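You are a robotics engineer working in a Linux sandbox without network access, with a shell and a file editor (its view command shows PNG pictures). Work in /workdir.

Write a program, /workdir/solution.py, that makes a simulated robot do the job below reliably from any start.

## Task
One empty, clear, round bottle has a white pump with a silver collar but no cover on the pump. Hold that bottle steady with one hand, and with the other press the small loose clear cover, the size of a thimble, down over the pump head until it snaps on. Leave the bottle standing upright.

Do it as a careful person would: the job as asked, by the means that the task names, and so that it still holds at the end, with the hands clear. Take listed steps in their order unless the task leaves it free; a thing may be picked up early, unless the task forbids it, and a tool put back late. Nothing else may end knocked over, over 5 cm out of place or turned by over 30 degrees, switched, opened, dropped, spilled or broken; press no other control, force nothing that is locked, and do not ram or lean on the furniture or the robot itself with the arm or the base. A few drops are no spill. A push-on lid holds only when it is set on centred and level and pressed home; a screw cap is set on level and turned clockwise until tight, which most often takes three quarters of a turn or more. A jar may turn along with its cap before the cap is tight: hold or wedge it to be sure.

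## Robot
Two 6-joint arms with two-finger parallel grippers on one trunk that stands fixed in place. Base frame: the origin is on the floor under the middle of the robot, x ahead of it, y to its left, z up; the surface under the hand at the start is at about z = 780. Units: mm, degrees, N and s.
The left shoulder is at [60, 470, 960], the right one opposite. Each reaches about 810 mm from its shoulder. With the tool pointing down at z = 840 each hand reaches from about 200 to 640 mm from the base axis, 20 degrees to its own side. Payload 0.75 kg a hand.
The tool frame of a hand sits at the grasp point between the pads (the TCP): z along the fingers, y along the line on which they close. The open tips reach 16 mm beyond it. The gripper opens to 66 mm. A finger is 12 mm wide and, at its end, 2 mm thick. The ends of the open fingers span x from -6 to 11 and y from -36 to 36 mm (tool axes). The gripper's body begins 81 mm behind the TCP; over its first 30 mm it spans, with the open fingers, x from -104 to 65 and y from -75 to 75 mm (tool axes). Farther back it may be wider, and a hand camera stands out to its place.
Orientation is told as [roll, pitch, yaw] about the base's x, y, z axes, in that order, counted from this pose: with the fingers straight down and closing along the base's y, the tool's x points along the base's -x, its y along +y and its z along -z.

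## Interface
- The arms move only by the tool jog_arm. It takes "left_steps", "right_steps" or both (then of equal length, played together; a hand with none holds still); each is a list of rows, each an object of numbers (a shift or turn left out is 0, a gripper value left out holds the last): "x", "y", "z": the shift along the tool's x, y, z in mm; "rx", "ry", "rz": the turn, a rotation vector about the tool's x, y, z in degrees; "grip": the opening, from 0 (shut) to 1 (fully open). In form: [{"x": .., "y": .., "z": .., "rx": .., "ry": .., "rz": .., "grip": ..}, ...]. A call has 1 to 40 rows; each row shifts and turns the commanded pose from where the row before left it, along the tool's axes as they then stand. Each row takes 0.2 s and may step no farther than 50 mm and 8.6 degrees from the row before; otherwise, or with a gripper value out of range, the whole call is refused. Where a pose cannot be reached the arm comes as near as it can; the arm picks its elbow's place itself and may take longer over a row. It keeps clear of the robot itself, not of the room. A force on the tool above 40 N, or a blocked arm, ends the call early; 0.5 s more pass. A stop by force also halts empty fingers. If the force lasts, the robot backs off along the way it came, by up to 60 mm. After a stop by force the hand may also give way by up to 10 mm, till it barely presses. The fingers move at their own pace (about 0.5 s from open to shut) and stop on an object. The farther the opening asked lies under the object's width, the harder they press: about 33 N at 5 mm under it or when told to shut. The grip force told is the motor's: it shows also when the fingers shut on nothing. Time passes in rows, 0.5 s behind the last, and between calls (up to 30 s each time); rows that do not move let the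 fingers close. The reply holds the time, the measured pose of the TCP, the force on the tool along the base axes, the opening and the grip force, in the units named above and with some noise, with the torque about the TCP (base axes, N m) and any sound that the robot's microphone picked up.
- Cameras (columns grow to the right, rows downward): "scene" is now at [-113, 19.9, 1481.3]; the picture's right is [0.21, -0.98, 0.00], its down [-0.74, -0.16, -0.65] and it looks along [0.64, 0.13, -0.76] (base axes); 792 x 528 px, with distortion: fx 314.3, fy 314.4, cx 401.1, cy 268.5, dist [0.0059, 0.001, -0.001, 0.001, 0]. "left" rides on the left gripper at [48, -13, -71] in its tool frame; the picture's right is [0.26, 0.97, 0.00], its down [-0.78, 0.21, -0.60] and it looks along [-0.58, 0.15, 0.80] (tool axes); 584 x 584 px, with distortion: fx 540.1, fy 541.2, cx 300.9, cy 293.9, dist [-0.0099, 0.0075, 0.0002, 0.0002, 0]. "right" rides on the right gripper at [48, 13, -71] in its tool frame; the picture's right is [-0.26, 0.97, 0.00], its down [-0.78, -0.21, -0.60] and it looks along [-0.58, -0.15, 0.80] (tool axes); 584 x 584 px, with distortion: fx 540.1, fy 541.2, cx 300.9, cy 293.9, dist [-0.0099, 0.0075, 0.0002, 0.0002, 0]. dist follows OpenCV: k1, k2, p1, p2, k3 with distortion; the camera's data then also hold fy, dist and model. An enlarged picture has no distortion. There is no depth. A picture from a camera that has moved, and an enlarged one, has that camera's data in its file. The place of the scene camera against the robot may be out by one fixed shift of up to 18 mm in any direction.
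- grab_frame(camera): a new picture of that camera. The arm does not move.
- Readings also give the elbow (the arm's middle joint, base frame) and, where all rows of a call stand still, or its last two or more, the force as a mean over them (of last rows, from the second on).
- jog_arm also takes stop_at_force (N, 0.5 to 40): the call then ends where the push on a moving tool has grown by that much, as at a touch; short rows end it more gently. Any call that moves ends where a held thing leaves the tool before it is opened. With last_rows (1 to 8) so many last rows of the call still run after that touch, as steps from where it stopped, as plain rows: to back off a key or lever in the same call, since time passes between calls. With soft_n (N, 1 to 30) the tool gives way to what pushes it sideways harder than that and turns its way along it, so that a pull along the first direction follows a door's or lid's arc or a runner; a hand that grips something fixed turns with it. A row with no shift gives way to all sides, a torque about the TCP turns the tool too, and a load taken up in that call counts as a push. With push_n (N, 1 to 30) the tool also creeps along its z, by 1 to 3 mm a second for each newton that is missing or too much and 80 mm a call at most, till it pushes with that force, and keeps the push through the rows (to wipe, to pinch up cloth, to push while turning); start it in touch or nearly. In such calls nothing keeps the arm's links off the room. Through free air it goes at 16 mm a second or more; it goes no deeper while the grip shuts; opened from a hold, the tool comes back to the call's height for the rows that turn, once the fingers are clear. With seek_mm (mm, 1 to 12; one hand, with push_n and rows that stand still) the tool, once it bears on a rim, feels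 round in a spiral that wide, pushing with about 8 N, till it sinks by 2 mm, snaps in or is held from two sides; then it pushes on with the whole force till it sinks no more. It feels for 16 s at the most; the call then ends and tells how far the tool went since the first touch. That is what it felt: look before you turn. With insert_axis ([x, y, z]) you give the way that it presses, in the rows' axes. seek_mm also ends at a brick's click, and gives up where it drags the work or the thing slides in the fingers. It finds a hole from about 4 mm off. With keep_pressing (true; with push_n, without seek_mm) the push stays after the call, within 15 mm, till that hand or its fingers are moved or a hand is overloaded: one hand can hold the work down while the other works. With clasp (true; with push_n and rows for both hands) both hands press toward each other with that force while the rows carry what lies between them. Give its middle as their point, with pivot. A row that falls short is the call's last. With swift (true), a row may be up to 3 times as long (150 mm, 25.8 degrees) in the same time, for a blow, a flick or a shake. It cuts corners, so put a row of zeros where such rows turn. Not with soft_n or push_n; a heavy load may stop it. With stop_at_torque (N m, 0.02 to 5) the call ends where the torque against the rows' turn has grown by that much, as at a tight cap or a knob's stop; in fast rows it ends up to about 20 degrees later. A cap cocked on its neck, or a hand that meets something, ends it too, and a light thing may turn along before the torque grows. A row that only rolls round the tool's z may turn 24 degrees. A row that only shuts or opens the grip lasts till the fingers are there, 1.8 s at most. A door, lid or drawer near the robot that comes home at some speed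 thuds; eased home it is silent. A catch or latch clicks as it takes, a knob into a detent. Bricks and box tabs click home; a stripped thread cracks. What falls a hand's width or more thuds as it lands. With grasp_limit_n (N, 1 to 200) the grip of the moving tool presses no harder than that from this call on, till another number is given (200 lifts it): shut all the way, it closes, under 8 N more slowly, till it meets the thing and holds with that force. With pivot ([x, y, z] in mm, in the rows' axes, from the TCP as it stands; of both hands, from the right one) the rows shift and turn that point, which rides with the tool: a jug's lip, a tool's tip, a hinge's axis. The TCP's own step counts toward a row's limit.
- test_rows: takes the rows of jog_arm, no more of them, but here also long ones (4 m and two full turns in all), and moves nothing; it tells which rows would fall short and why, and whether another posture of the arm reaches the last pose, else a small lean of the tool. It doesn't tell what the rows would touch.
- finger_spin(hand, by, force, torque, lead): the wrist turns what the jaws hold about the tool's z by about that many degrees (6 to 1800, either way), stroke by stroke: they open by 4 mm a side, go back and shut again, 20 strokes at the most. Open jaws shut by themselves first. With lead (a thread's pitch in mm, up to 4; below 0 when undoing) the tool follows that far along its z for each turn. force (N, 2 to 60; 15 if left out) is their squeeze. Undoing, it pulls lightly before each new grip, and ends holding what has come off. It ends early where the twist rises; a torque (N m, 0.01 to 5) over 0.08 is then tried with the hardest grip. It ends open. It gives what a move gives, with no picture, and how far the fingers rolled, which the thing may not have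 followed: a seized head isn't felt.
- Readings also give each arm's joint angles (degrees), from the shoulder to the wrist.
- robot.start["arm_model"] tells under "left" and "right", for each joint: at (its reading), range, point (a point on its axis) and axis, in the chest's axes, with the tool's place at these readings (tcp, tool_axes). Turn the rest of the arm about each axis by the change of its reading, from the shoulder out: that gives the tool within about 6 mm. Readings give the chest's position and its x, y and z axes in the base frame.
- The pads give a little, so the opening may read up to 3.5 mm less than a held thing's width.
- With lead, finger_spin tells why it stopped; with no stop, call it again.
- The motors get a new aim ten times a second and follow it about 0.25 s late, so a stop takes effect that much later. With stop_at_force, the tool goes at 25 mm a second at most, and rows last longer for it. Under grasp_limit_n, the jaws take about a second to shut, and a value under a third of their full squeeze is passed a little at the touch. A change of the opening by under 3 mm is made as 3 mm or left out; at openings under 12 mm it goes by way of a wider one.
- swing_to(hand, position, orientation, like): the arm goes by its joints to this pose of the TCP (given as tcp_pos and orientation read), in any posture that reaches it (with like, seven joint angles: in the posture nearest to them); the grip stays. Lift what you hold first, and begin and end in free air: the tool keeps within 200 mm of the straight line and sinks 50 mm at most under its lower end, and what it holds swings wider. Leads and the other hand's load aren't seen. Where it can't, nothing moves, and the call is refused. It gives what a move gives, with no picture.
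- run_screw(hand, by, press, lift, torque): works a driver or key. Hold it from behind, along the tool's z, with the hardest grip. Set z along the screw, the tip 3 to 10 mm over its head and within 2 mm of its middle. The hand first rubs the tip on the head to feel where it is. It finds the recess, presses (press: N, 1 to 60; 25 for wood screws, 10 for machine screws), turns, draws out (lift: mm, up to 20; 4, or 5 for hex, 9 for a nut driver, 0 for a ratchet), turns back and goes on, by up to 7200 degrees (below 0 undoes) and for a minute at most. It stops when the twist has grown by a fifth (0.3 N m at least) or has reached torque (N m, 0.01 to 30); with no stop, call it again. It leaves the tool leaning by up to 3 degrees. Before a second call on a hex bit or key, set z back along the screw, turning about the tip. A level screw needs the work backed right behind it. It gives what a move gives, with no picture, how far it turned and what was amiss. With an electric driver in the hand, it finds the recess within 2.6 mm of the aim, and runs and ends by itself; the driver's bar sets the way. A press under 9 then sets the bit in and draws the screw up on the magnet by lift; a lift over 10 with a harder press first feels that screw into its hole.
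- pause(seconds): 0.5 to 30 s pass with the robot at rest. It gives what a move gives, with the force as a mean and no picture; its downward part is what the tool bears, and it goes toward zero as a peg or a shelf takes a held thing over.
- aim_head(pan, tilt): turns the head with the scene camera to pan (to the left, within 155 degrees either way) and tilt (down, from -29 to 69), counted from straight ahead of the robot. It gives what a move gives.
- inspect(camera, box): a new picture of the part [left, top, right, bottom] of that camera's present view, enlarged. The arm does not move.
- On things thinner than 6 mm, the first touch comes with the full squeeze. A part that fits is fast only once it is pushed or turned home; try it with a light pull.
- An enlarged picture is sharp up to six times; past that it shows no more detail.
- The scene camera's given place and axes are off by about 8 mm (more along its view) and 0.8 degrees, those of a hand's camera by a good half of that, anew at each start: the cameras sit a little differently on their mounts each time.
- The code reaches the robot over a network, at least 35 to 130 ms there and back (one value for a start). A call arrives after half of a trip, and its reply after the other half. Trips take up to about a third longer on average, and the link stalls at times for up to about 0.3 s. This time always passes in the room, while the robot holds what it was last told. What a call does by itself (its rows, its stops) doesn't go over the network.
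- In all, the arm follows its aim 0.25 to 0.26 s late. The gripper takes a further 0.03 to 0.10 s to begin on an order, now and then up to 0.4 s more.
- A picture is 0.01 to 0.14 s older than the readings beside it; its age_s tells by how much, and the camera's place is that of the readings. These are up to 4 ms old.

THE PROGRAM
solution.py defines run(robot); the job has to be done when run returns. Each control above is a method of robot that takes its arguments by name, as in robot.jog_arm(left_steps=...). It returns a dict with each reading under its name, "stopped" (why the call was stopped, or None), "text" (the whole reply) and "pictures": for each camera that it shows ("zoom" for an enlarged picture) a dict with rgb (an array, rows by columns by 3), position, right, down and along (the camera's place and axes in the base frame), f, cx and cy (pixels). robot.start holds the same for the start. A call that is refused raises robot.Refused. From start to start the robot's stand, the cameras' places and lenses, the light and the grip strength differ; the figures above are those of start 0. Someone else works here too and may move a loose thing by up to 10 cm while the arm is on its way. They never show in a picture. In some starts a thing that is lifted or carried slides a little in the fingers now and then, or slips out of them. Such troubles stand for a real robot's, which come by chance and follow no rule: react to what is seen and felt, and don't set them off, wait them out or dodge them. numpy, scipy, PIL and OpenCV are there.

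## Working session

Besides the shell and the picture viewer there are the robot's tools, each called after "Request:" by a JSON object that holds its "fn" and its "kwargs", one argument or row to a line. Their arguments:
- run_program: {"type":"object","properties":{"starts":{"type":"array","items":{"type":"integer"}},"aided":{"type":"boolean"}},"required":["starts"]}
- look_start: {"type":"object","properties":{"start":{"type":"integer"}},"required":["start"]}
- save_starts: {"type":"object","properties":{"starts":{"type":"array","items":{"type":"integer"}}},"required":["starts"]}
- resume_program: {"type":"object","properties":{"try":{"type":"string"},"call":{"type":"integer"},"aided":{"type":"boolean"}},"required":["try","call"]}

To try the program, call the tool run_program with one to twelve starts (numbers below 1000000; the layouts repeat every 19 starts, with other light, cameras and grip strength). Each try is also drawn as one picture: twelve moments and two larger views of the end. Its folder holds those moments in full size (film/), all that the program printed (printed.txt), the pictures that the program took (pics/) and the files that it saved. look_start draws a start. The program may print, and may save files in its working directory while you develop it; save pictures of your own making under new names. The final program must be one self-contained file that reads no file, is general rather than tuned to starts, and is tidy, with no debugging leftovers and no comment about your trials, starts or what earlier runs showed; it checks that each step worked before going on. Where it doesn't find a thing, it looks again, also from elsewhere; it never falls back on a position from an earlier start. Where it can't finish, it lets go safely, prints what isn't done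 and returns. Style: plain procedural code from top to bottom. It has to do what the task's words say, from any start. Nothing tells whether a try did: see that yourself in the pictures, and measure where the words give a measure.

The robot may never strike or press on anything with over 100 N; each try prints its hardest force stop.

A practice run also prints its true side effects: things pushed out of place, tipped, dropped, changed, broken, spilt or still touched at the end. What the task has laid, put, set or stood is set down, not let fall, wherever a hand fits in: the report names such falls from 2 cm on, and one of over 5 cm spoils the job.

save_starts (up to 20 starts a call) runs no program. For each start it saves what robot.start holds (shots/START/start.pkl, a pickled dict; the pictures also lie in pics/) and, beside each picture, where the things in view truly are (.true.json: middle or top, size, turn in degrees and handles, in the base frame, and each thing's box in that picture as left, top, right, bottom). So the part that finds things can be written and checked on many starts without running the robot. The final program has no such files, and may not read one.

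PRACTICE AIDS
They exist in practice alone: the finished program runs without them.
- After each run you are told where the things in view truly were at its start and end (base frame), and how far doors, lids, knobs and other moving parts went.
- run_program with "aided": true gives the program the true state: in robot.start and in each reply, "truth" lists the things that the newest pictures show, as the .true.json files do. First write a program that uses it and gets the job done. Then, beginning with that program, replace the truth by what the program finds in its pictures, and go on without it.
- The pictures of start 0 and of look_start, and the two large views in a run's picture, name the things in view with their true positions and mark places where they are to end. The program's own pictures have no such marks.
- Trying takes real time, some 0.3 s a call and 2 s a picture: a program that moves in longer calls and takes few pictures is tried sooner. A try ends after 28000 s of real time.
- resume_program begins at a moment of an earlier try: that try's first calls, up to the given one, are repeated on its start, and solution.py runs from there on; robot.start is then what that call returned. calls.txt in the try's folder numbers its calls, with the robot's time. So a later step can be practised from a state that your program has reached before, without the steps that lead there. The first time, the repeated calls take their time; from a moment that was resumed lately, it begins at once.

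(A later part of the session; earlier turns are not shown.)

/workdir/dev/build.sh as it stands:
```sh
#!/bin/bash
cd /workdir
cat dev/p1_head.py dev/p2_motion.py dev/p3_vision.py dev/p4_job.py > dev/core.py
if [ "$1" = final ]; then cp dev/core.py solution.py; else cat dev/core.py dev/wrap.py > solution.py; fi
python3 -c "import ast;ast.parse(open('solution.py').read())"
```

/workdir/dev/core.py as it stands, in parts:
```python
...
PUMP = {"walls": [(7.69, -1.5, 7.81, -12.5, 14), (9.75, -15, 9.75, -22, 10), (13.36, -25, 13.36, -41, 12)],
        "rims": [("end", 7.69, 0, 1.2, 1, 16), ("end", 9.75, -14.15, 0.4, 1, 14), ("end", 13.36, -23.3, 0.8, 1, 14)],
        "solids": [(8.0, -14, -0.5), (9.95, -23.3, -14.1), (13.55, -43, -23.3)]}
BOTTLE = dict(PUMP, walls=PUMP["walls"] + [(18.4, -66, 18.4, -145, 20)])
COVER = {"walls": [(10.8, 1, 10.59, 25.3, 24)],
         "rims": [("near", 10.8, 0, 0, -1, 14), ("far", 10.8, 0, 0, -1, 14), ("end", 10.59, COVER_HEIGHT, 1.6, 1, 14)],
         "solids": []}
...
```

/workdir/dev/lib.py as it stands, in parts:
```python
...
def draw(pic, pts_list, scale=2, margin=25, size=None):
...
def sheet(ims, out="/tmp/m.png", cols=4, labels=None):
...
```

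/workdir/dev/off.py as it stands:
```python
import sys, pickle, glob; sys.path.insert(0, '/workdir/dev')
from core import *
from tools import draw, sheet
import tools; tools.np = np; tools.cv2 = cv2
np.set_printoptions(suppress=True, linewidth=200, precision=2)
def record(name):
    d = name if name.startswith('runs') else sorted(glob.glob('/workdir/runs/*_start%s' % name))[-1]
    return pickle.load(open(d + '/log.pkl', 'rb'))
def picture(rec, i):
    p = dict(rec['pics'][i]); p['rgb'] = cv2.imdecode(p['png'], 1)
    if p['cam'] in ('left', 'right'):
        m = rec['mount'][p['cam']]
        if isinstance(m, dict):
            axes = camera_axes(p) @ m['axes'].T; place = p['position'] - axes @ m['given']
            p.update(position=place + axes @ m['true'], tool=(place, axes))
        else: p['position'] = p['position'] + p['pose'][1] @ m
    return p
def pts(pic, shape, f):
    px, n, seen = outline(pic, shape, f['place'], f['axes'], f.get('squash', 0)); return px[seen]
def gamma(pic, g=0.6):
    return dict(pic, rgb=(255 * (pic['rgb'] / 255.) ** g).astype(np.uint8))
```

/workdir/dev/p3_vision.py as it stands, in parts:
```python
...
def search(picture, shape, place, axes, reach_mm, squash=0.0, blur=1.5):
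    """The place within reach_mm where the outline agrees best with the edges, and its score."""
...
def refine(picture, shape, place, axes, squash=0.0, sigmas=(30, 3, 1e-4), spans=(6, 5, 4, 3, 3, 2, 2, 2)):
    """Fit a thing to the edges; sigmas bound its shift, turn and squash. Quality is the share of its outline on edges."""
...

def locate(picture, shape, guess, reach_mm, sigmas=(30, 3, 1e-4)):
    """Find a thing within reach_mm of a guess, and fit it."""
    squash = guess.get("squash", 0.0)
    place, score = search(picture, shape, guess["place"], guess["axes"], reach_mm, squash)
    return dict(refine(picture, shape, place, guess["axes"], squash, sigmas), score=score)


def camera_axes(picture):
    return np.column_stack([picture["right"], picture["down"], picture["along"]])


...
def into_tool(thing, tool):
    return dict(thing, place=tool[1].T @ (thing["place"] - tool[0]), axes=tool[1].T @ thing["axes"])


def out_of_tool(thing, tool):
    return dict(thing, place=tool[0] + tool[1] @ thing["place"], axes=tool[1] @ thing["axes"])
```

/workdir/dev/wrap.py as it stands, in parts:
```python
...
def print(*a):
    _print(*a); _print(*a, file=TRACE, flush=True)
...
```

View /tmp/m.png

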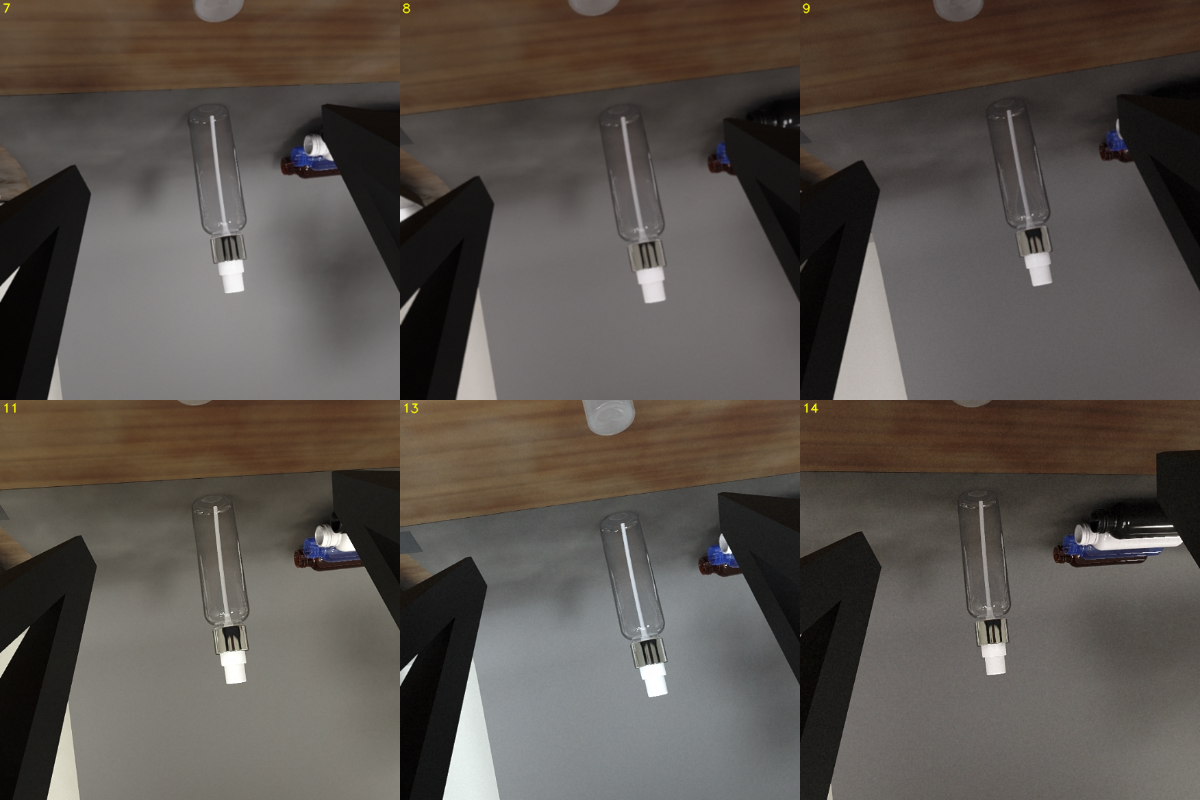

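```bash
cd /workdir && cat > /tmp/a.py <<'E'
import sys; sys.path.insert(0,'/workdir/dev')
from off import *
ims=[];lab=[]
for s in (15,16,18,17,10,12):
    r=record('runs/011_start%d'%s)
    f=[f for f in r['fits'] if f[1]=='BOTTLE'][0]
    p=picture(r,f[0])
    im=draw(gamma(p),[(pts(p,BOTTLE,f[5]),(255,0,0)),(pts(p,BOTTLE,f[2]),(0,255,0))],margin=600,size=500)
    ims.append(im); lab.append(s)
    print(s,[ (g[0],round(g[5]['quality'],2)) for g in r['fits'] if g[1]=='BOTTLE'])
sheet(ims,cols=3,labels=lab)
m=r['model']['right']; print(m['range']); print(m['point']); print(m['axis']); print(m['tcp'], m['at'])
E
python3 /tmp/a.py
```

```text
15 [(9, np.float32(0.45)), (12, np.float32(0.42)), (15, np.float32(0.44))]
16 [(9, np.float32(0.46)), (12, np.float32(0.63)), (13, np.float32(0.33)), (16, np.float32(0.49))]
18 [(9, np.float32(0.63)), (10, np.float32(0.38)), (13, np.float32(0.64)), (14, np.float32(0.48)), (17, np.float32(0.45))]
17 [(9, np.float32(0.87)), (10, np.float32(0.9)), (11, np.float32(0.83)), (12, np.float32(0.83)), (13, np.float32(0.69))]
10 [(9, np.float32(0.88)), (10, np.float32(0.79)), (11, np.float32(0.63)), (12, np.float32(0.68)), (13, np.float32(0.66))]
12 [(9, np.float32(0.79)), (10, np.float32(0.8)), (11, np.float32(0.79)), (12, np.float32(0.79)), (13, np.float32(0.75))]
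[[-175.0, 175.0], [-104.0, 70.0], [0.0, 0.0], [2.0, 178.0], [-175.0, 175.0], [-105.0, 126.0], [-175.0, 175.0]]
[[60.0, -470.0, -48.0], [60.0, -470.0, 0.0], [60.0, -470.0, 0.0], [100.5, -422.9, 299.5], [228.9, -273.6, 334.3], [293.2, -198.9, 351.6], [292.6, -199.8, 246.9]]
[[0.0, 0.0, 1.0], [-0.7581, 0.6521, 0.0], [0.0, 0.0, 0.0], [-0.7581, 0.6521, 0.0], [0.6422, 0.7466, 0.1739], [-0.758, 0.6523, -0.0013], [-0.0056, -0.0085, -0.9999]]
[292.1, -200.6, 151.9] [49.3, 0.49, 0.0, 79.5, -0.08, 100.59, 49.18]
```

View /tmp/m.png

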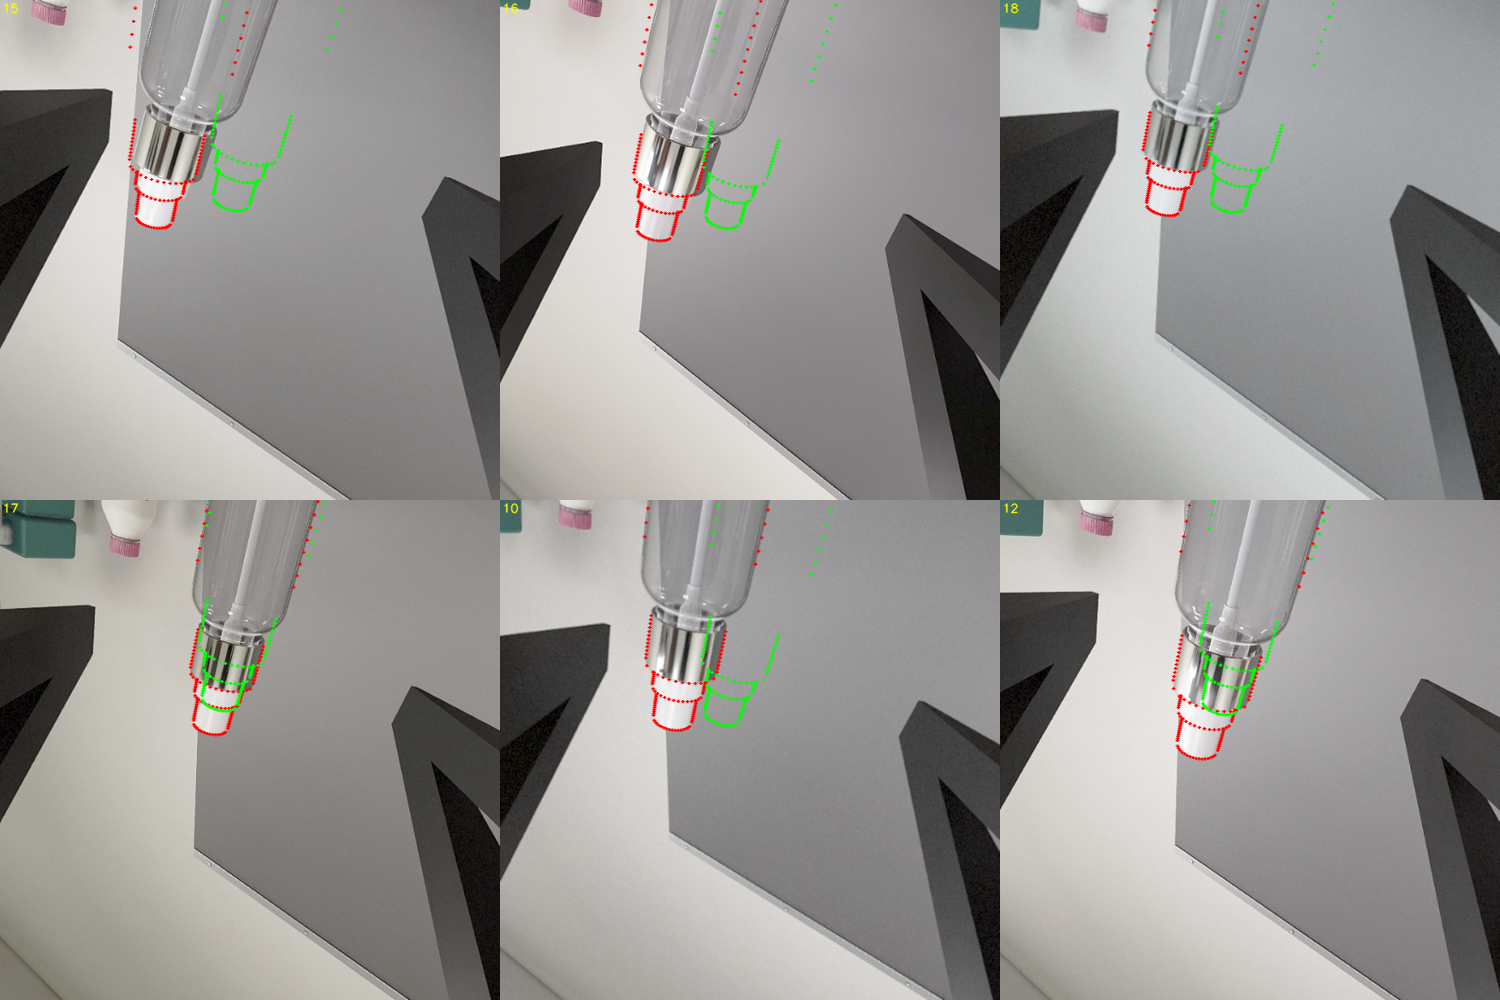

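```bash
cd /workdir && python3 - <<'E'
import re
s=open('dev/p3_vision.py').read()
old=s[s.index('def locate('):s.index('def camera_axes')]
new='''def locate(picture, shape, guess, reach_mm, sigmas=(30, 3, 1e-4), leans=((0, 0),)):
    """Find a thing within reach_mm of a guess, leaning about its own x and y by one of leans, and fit it."""
    squash, fits = guess.get("squash", 0.0), []
    for lean in leans:
        axes = guess["axes"] @ Rotation.from_rotvec([*lean, 0], degrees=True).as_matrix()
        place, score = search(picture, shape, guess["place"], axes, reach_mm, squash)
        fits.append(dict(refine(picture, shape, place, axes, squash, sigmas), score=score))
    return max(fits, key=lambda fit: fit["quality"])


'''
open('dev/p3_vision.py','w').write(s.replace(old,new))
E
dev/build.sh; cat > /tmp/a.py <<'E'
import sys,time; sys.path.insert(0,'/workdir/dev')
from off import *
for s in (15,16,18,17,10,12):
    r=record('runs/011_start%d'%s)
    for f in [f for f in r['fits'] if f[1]=='BOTTLE' and f[3][0]==60][:2]:
        p=picture(r,f[0]); out=[]
        t=time.time()
        for lean in (-12,-8,-4,0,4,8,12):
            g=locate(p,BOTTLE,f[2],60,leans=[(lean,0)])
            out.append('%d: s%.2f q%.2f %s'%(lean,g['score'],g['quality'],np.degrees((f[2]['axes'].T@g['axes'][:,2])[:2]).round(0)))
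        print(s,f[0],' | '.join(out),round(time.time()-t,1))
E
python3 /tmp/a.py
```

```text
15 9 -12: s0.42 q0.29 [ 2. 10.] | -8: s0.45 q0.24 [2. 8.] | -4: s0.51 q0.35 [2. 4.] | 0: s0.64 q0.45 [-3. -0.] | 4: s0.60 q0.85 [-3. -6.] | 8: s0.50 q0.88 [-5. -6.] | 12: s0.38 q0.35 [ -6. -10.] 2.7
15 12 -12: s0.43 q0.26 [ 3. 11.] | -8: s0.46 q0.29 [ 2. 11.] | -4: s0.51 q0.32 [2. 5.] | 0: s0.64 q0.42 [-4. -0.] | 4: s0.59 q0.89 [-3. -6.] | 8: s0.49 q0.27 [-4. -9.] | 12: s0.41 q0.34 [ -3. -12.] 2.7
16 9 -12: s0.37 q0.39 [-0. 12.] | -8: s0.40 q0.39 [2. 8.] | -4: s0.44 q0.35 [2. 3.] | 0: s0.53 q0.46 [-9. -2.] | 4: s0.60 q0.63 [-6. -4.] | 8: s0.48 q0.76 [-2. -6.] | 12: s0.39 q0.49 [ -3. -10.] 2.4
16 12 -12: s0.38 q0.33 [ 2. 11.] | -8: s0.40 q0.44 [2. 7.] | -4: s0.42 q0.35 [1. 3.] | 0: s0.52 q0.63 [-10.  -4.] | 4: s0.59 q0.67 [-5. -4.] | 8: s0.48 q0.76 [-2. -6.] | 12: s0.37 q0.48 [ -2. -10.] 2.4
18 9 -12: s0.38 q0.32 [ 0. 13.] | -8: s0.39 q0.27 [0. 8.] | -4: s0.54 q0.34 [-2.  4.] | 0: s0.64 q0.63 [-6. -2.] | 4: s0.53 q0.64 [-4. -3.] | 8: s0.40 q0.35 [ 3. -6.] | 12: s0.36 q0.33 [  0. -10.] 2.3
18 13 -12: s0.37 q0.31 [ 0. 13.] | -8: s0.40 q0.28 [-1.  9.] | -4: s0.52 q0.38 [-7.  2.] | 0: s0.64 q0.64 [-6. -2.] | 4: s0.54 q0.70 [-4. -3.] | 8: s0.41 q0.76 [-3. -3.] | 12: s0.37 q0.36 [ 0. -9.] 2.2
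17 9 -12: s0.39 q0.31 [-2. 12.] | -8: s0.42 q0.47 [-1.  7.] | -4: s0.54 q0.87 [-3.  0.] | 0: s0.68 q0.87 [-4. -0.] | 4: s0.52 q0.87 [-4. -0.] | 8: s0.40 q0.32 [-6. -6.] | 12: s0.37 q0.34 [ -0. -11.] 2.6
10 9 -12: s0.41 q0.33 [-3. 10.] | -8: s0.49 q0.35 [-5.  7.] | -4: s0.65 q0.51 [-6.  3.] | 0: s0.57 q0.88 [-1.  1.] | 4: s0.42 q0.86 [-1.  1.] | 8: s0.39 q0.40 [ 4. -6.] | 12: s0.38 q0.29 [  1. -12.] 2.4
12 9 -12: s0.38 q0.32 [ 1. 12.] | -8: s0.42 q0.34 [3. 8.] | -4: s0.48 q0.56 [-8.  1.] | 0: s0.58 q0.79 [-2. -1.] | 4: s0.50 q0.77 [-2. -1.] | 8: s0.40 q0.36 [ 4. -7.] | 12: s0.40 q0.31 [  1. -13.] 2.6
```

```bash
cd /workdir && cat > /tmp/a.py <<'E'
import sys,time; sys.path.insert(0,'/workdir/dev')
from off import *
def leaned(guess,lean): return guess["axes"] @ Rotation.from_rotvec([*lean, 0], degrees=True).as_matrix()
ims=[];lab=[]
for s in (15,16,18,17,10,12):
    r=record('runs/011_start%d'%s)
    for f in [f for f in r['fits'] if f[1]=='BOTTLE' and f[3][0]==60][:1]:
        p=picture(r,f[0]); out=[]
        t=time.time()
        g=locate(p,PUMP,f[2],60)
        print(s,'pump s%.2f q%.2f'%(g['score'],g['quality']),g['place'],np.degrees((f[2]['axes'].T@g['axes'][:,2])[:2]).round(0))
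        res=[]
        for lx in range(-10,11,2):
            for ly in (-6,0,6):
                ax=leaned(f[2],(lx,ly)); pl,sc=search(p,BOTTLE,g['place'],ax,3)
                res.append((sc,lx,ly,pl,ax))
        res.sort(key=lambda a:-a[0])
        for sc,lx,ly,pl,ax in res[:4]:
            h=refine(p,BOTTLE,pl,ax,0,(30,3,1e-4))
            print('   ',lx,ly,'s%.2f q%.2f'%(sc,h['quality']),h['place'],np.degrees((f[2]['axes'].T@h['axes'][:,2])[:2]).round(1))
        h=refine(p,BOTTLE,*res[0][3:],0,(30,3,1e-4))
        print('  t',time.time()-t)
        ims.append(draw(gamma(p),[(pts(p,BOTTLE,h),(255,0,0))],margin=30,size=700)); lab.append(s)
sheet(ims,cols=3,labels=lab)
E
python3 /tmp/a.py
```

```text
15 pump s0.80 q0.43 [489.76 -54.17 951.65] [-4.  0.]
    6 -6 s0.65 q0.91 [482.88 -49.55 946.59] [-5.1 -6.1]
    4 -6 s0.63 q0.91 [482.88 -49.54 946.59] [-5.1 -6.1]
    6 0 s0.63 q0.90 [482.9  -49.56 946.54] [-4.8 -6.1]
    8 -6 s0.61 q0.90 [482.88 -49.55 946.6 ] [-5.1 -6.1]
  t 1.7603240013122559
16 pump s0.68 q0.69 [493.78 -85.09 936.76] [-4. -6.]
    8 -6 s0.61 q0.80 [490.82 -82.47 934.01] [-2.7 -6.3]
    6 0 s0.61 q0.76 [490.66 -82.24 933.72] [-2.  -6.2]
    6 -6 s0.59 q0.63 [492.28 -83.54 935.39] [-3.8 -5.5]
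    8 0 s0.57 q0.77 [490.67 -82.26 933.74] [-2.1 -6.2]
  t 1.651811122894287
18 pump s0.79 q0.76 [480.55 -91.33 939.31] [-3. -4.]
    4 0 s0.65 q0.75 [480.45 -91.14 939.2 ] [-2.8 -3.5]
    4 -6 s0.65 q0.75 [480.47 -91.2  939.31] [-3.2 -3.5]
    2 -6 s0.62 q0.75 [483.23 -93.48 941.65] [-5.  -2.7]
    2 0 s0.61 q0.64 [482.77 -93.11 941.17] [-4.2 -2.9]
  t 1.5633440017700195
17 pump s0.82 q0.92 [500.89 -72.74 945.79] [-3. -0.]
    0 -6 s0.68 q0.87 [500.82 -72.59 945.81] [-3.9 -0.1]
    0 0 s0.68 q0.87 [500.82 -72.56 945.71] [-3.5 -0. ]
    2 -6 s0.63 q0.87 [500.85 -72.62 945.84] [-4.  -0.1]
    -2 -6 s0.62 q0.84 [500.93 -72.6  945.85] [-3.9  0.2]
  t 1.6625704765319824
10 pump s0.76 q0.90 [493.04 -27.28 933.55] [-1.  1.]
    0 0 s0.66 q0.88 [493.04 -27.21 933.53] [-1.2  0.9]
    -2 0 s0.64 q0.88 [493.06 -27.22 933.55] [-1.2  0.9]
    -2 -6 s0.62 q0.86 [492.95 -27.15 933.53] [-1.5  0.9]
    0 -6 s0.60 q0.87 [492.97 -27.17 933.54] [-1.5  0.9]
  t 1.4848883152008057
12 pump s0.72 q0.80 [557.28 -64.06 937.72] [-2. -1.]
    0 0 s0.63 q0.79 [556.87 -63.67 937.33] [-1.7 -0.6]
    0 -6 s0.60 q0.72 [560.83 -66.1  940.91] [-4.3 -0.3]
    2 -6 s0.59 q0.77 [557.21 -63.92 937.7 ] [-2.1 -0.7]
    2 0 s0.55 q0.78 [556.91 -63.7  937.37] [-1.7 -0.6]
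  t 1.758882999420166
```

View /tmp/m.png

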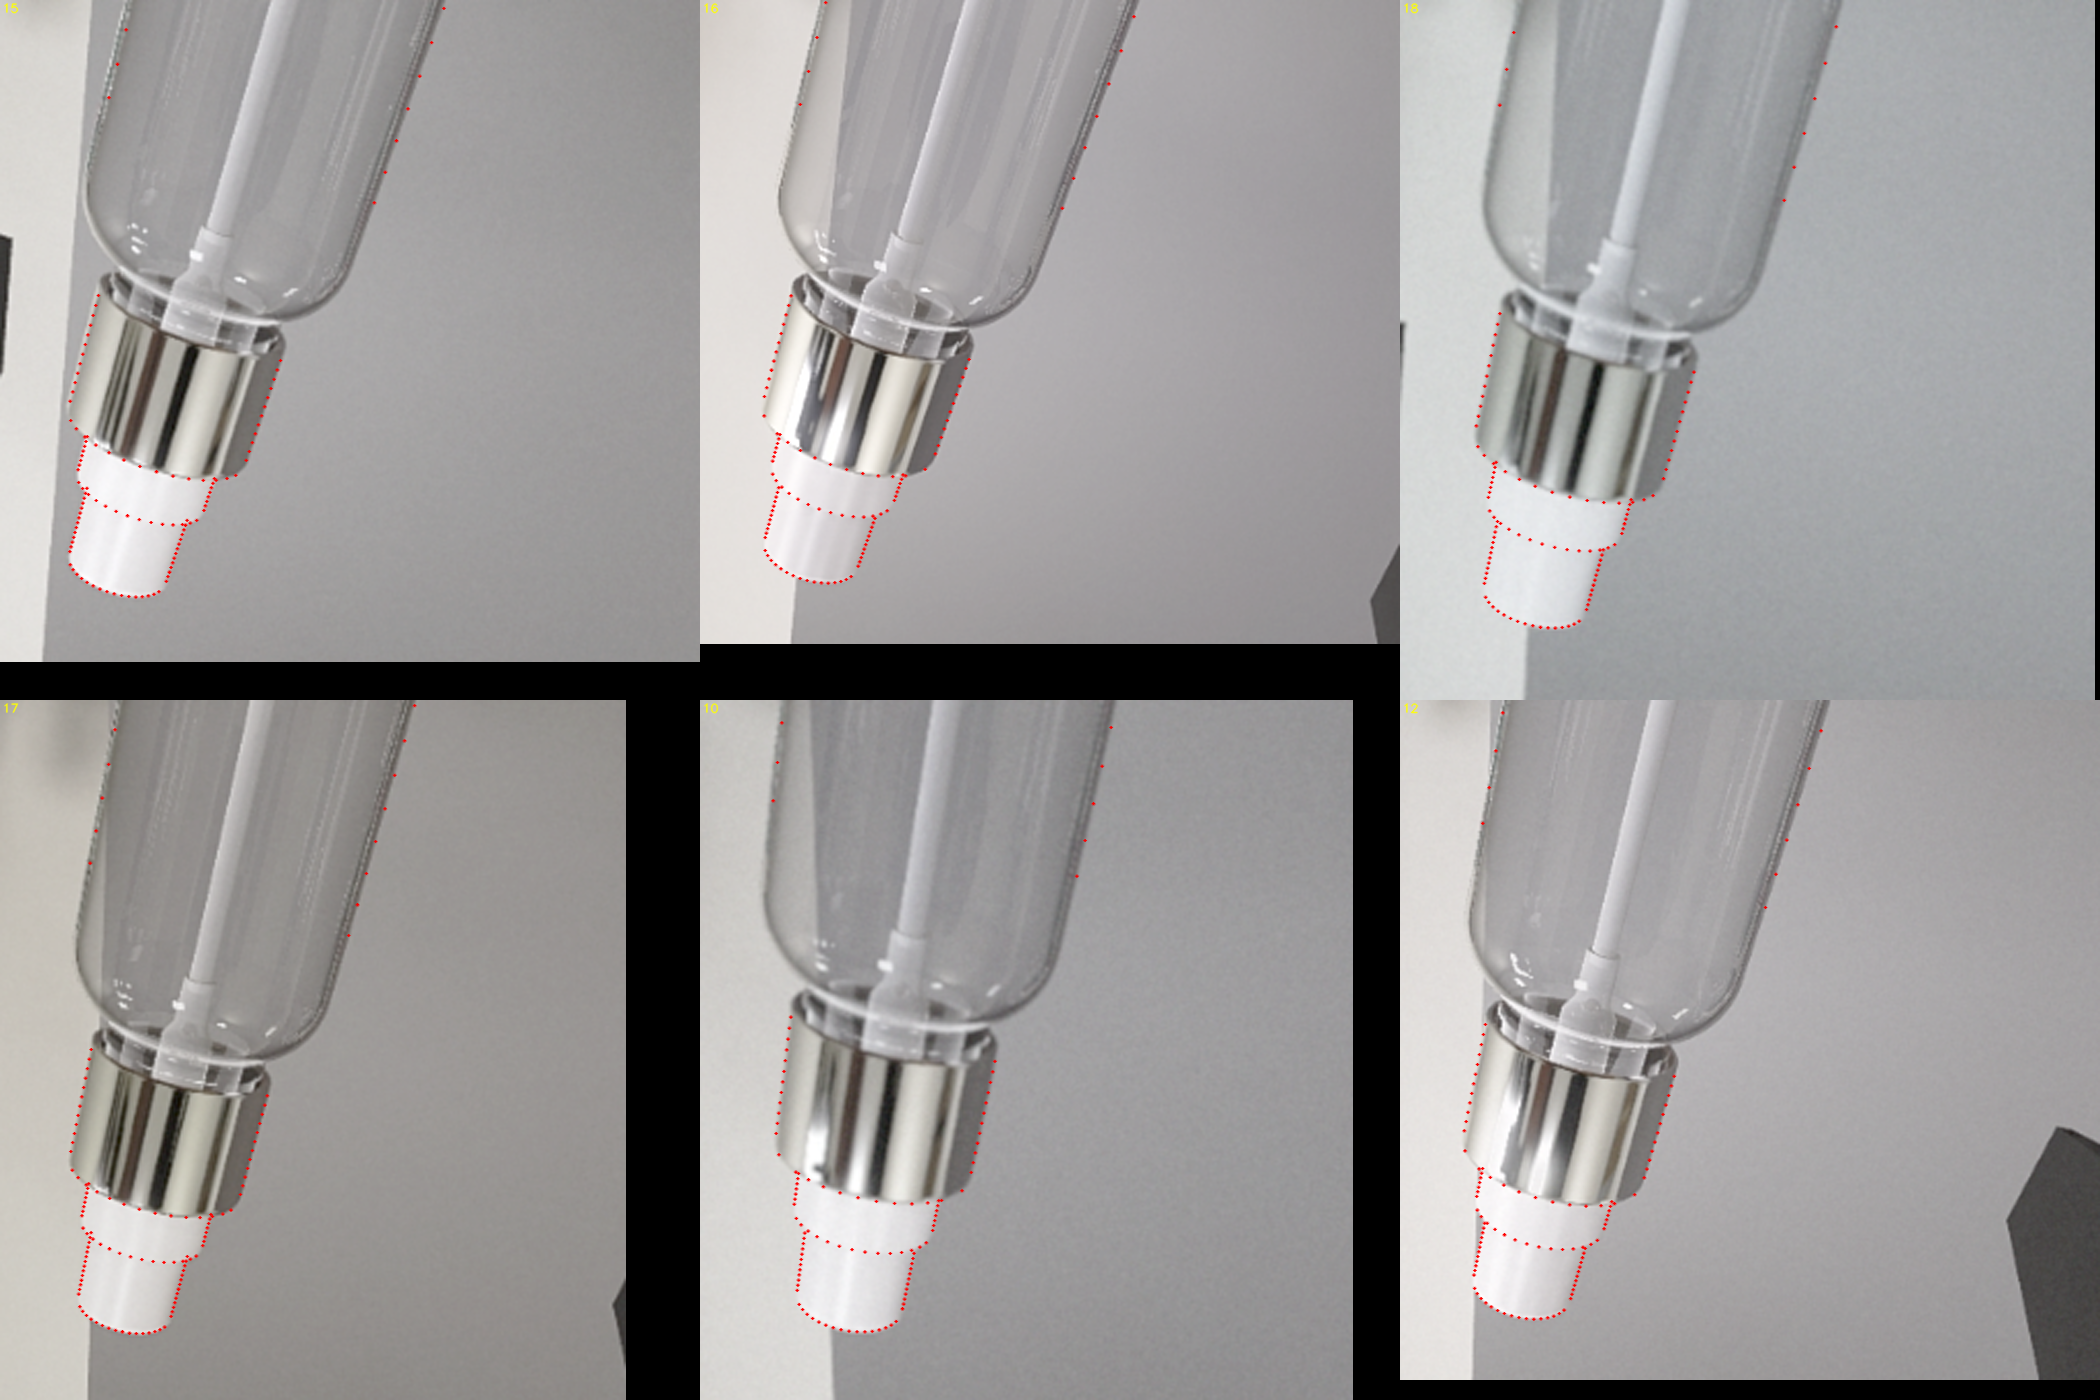

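```bash
cd /workdir && grep -E "held|TRUTH|SLID|off|set " runs/011_start10/trace.txt | grep -v "^  pic" | cut -c1-170; cat > /tmp/a.py <<'E'
import sys,time; sys.path.insert(0,'/workdir/dev')
from off import *
ims=[];lab=[]
r=record('runs/011_start10')
for i in (7,8,14,15,16,17,18,19):
    fs=[f for f in r['fits'] if f[0]==i and f[1]=='COVER']
    p=picture(r,i)
    if i==7: held=into_tool(fs[0][2],p['tool'])
    g=out_of_tool(held,p['tool'])
    best=max(fs,key=lambda f:f[5]['quality'])[5]
    ims.append(draw(p,[(pts(p,COVER,g)[::3],(0,255,0)),(pts(p,COVER,best)[::3],(255,0,0))],margin=30,size=450)); lab.append(i)
sheet(ims,cols=4,labels=lab)
E
python3 /tmp/a.py
```

```text
  TRUTH cap [340.0, -50.0, 794.0] tilt 0
  TRUTH pump [500.0, -20.0, 853.0] tilt 0
    held [18.  -0.4 16.3] [-0.667  0.004 -0.745] 19.9
  TRUTH cap [340.0, -51.0, 814.0] tilt 0
    held [18.  -0.4 16.3] [-0.667  0.004 -0.745] 19.9 still 0.92 moved 0.92 [18.  -0.4 16.3] [-0.668  0.004 -0.745]
  TRUTH cap [345.0, -113.0, 956.0] tilt 2
    held [18.  -0.4 16.3] [-0.667  0.004 -0.745] 19.9 still 0.73 moved 0.74 [17.9 -0.4 16.4] [-0.667  0.002 -0.746]
  TRUTH cap [449.0, -53.0, 984.0] tilt 4
    held [18.  -0.4 16.3] [-0.667  0.004 -0.745] 19.9 still 0.65 moved 0.64 [18.  -0.5 16.4] [-0.664  0.007 -0.748]
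  TRUTH cap [489.0, -27.0, 962.0] tilt 2
    held [17.3 -0.5 21.4] [-0.613 -0.004 -0.79 ] 19.6 still 0.24 moved 0.66 [17.3 -0.5 21.4] [-0.613 -0.004 -0.79 ]
SLID [-0.7 -0.1  5.1] 4.0 still 0.24 moved 0.66 pic 15
  TRUTH cap [497.0, -19.0, 962.0] tilt 1
    held [17.3 -0.5 21.4] [-0.613 -0.004 -0.79 ] 19.6 still 0.60 moved 0.63 [17.9  0.1 18.5] [-0.614 -0.007 -0.789]
    off [ 0.9  0.4 11.2] true [-3.6  0.5 14.3]
  TRUTH cap [497.0, -19.0, 957.0] tilt 2
  TRUTH cap [498.0, -19.0, 953.0] tilt 2
    held [19.2 -0.3 16.4] [-0.666 -0.007 -0.747] 19.6 still 0.53 moved 0.74 [19.2 -0.3 16.4] [-0.666 -0.007 -0.747]
SLID [ 2.   0.2 -4.9] 3.9 still 0.53 moved 0.74 pic 17
    off [-3.9 -0.4  6.4] true [-3.6  0.5  7.3]
    held [19.2 -0.3 16.4] [-0.666 -0.007 -0.747] 19.6 still 0.75 moved 0.77 [19.1 -0.2 16.6] [-0.664 -0.009 -0.749]
    off [0.5 0.5 7.3] true [0.7 0.7 8.3]
  TRUTH cap [501.0, -15.0, 944.0] tilt 2
    held [19.2 -0.3 16.4] [-0.666 -0.007 -0.747] 20.7 still 0.69 moved 0.68 [19.1 -0.3 16.7] [-0.661 -0.007 -0.751]
    off [ 1.4  0.1 -3.5] true [ 2.1  0.8 -2.7]
  TRUTH cap [500.0, -15.0, 937.0] tilt 2
    held [19.2 -0.3 16.4] [-0.666 -0.007 -0.747] 20.7 still 0.70 moved 0.71 [19.3 -0.2 16.3] [-0.674 -0.011 -0.74 ]
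    off [  0.9   0.7 -12.2] true [  1.3   1.5 -11.7]
  TRUTH cap [501.0, -15.0, 926.0] tilt 6
  TRUTH cap [500.0, -16.0, 925.0] tilt 0
    set [  0.1  -0.1 -22.5] [  0.    0.  -21.7]
```

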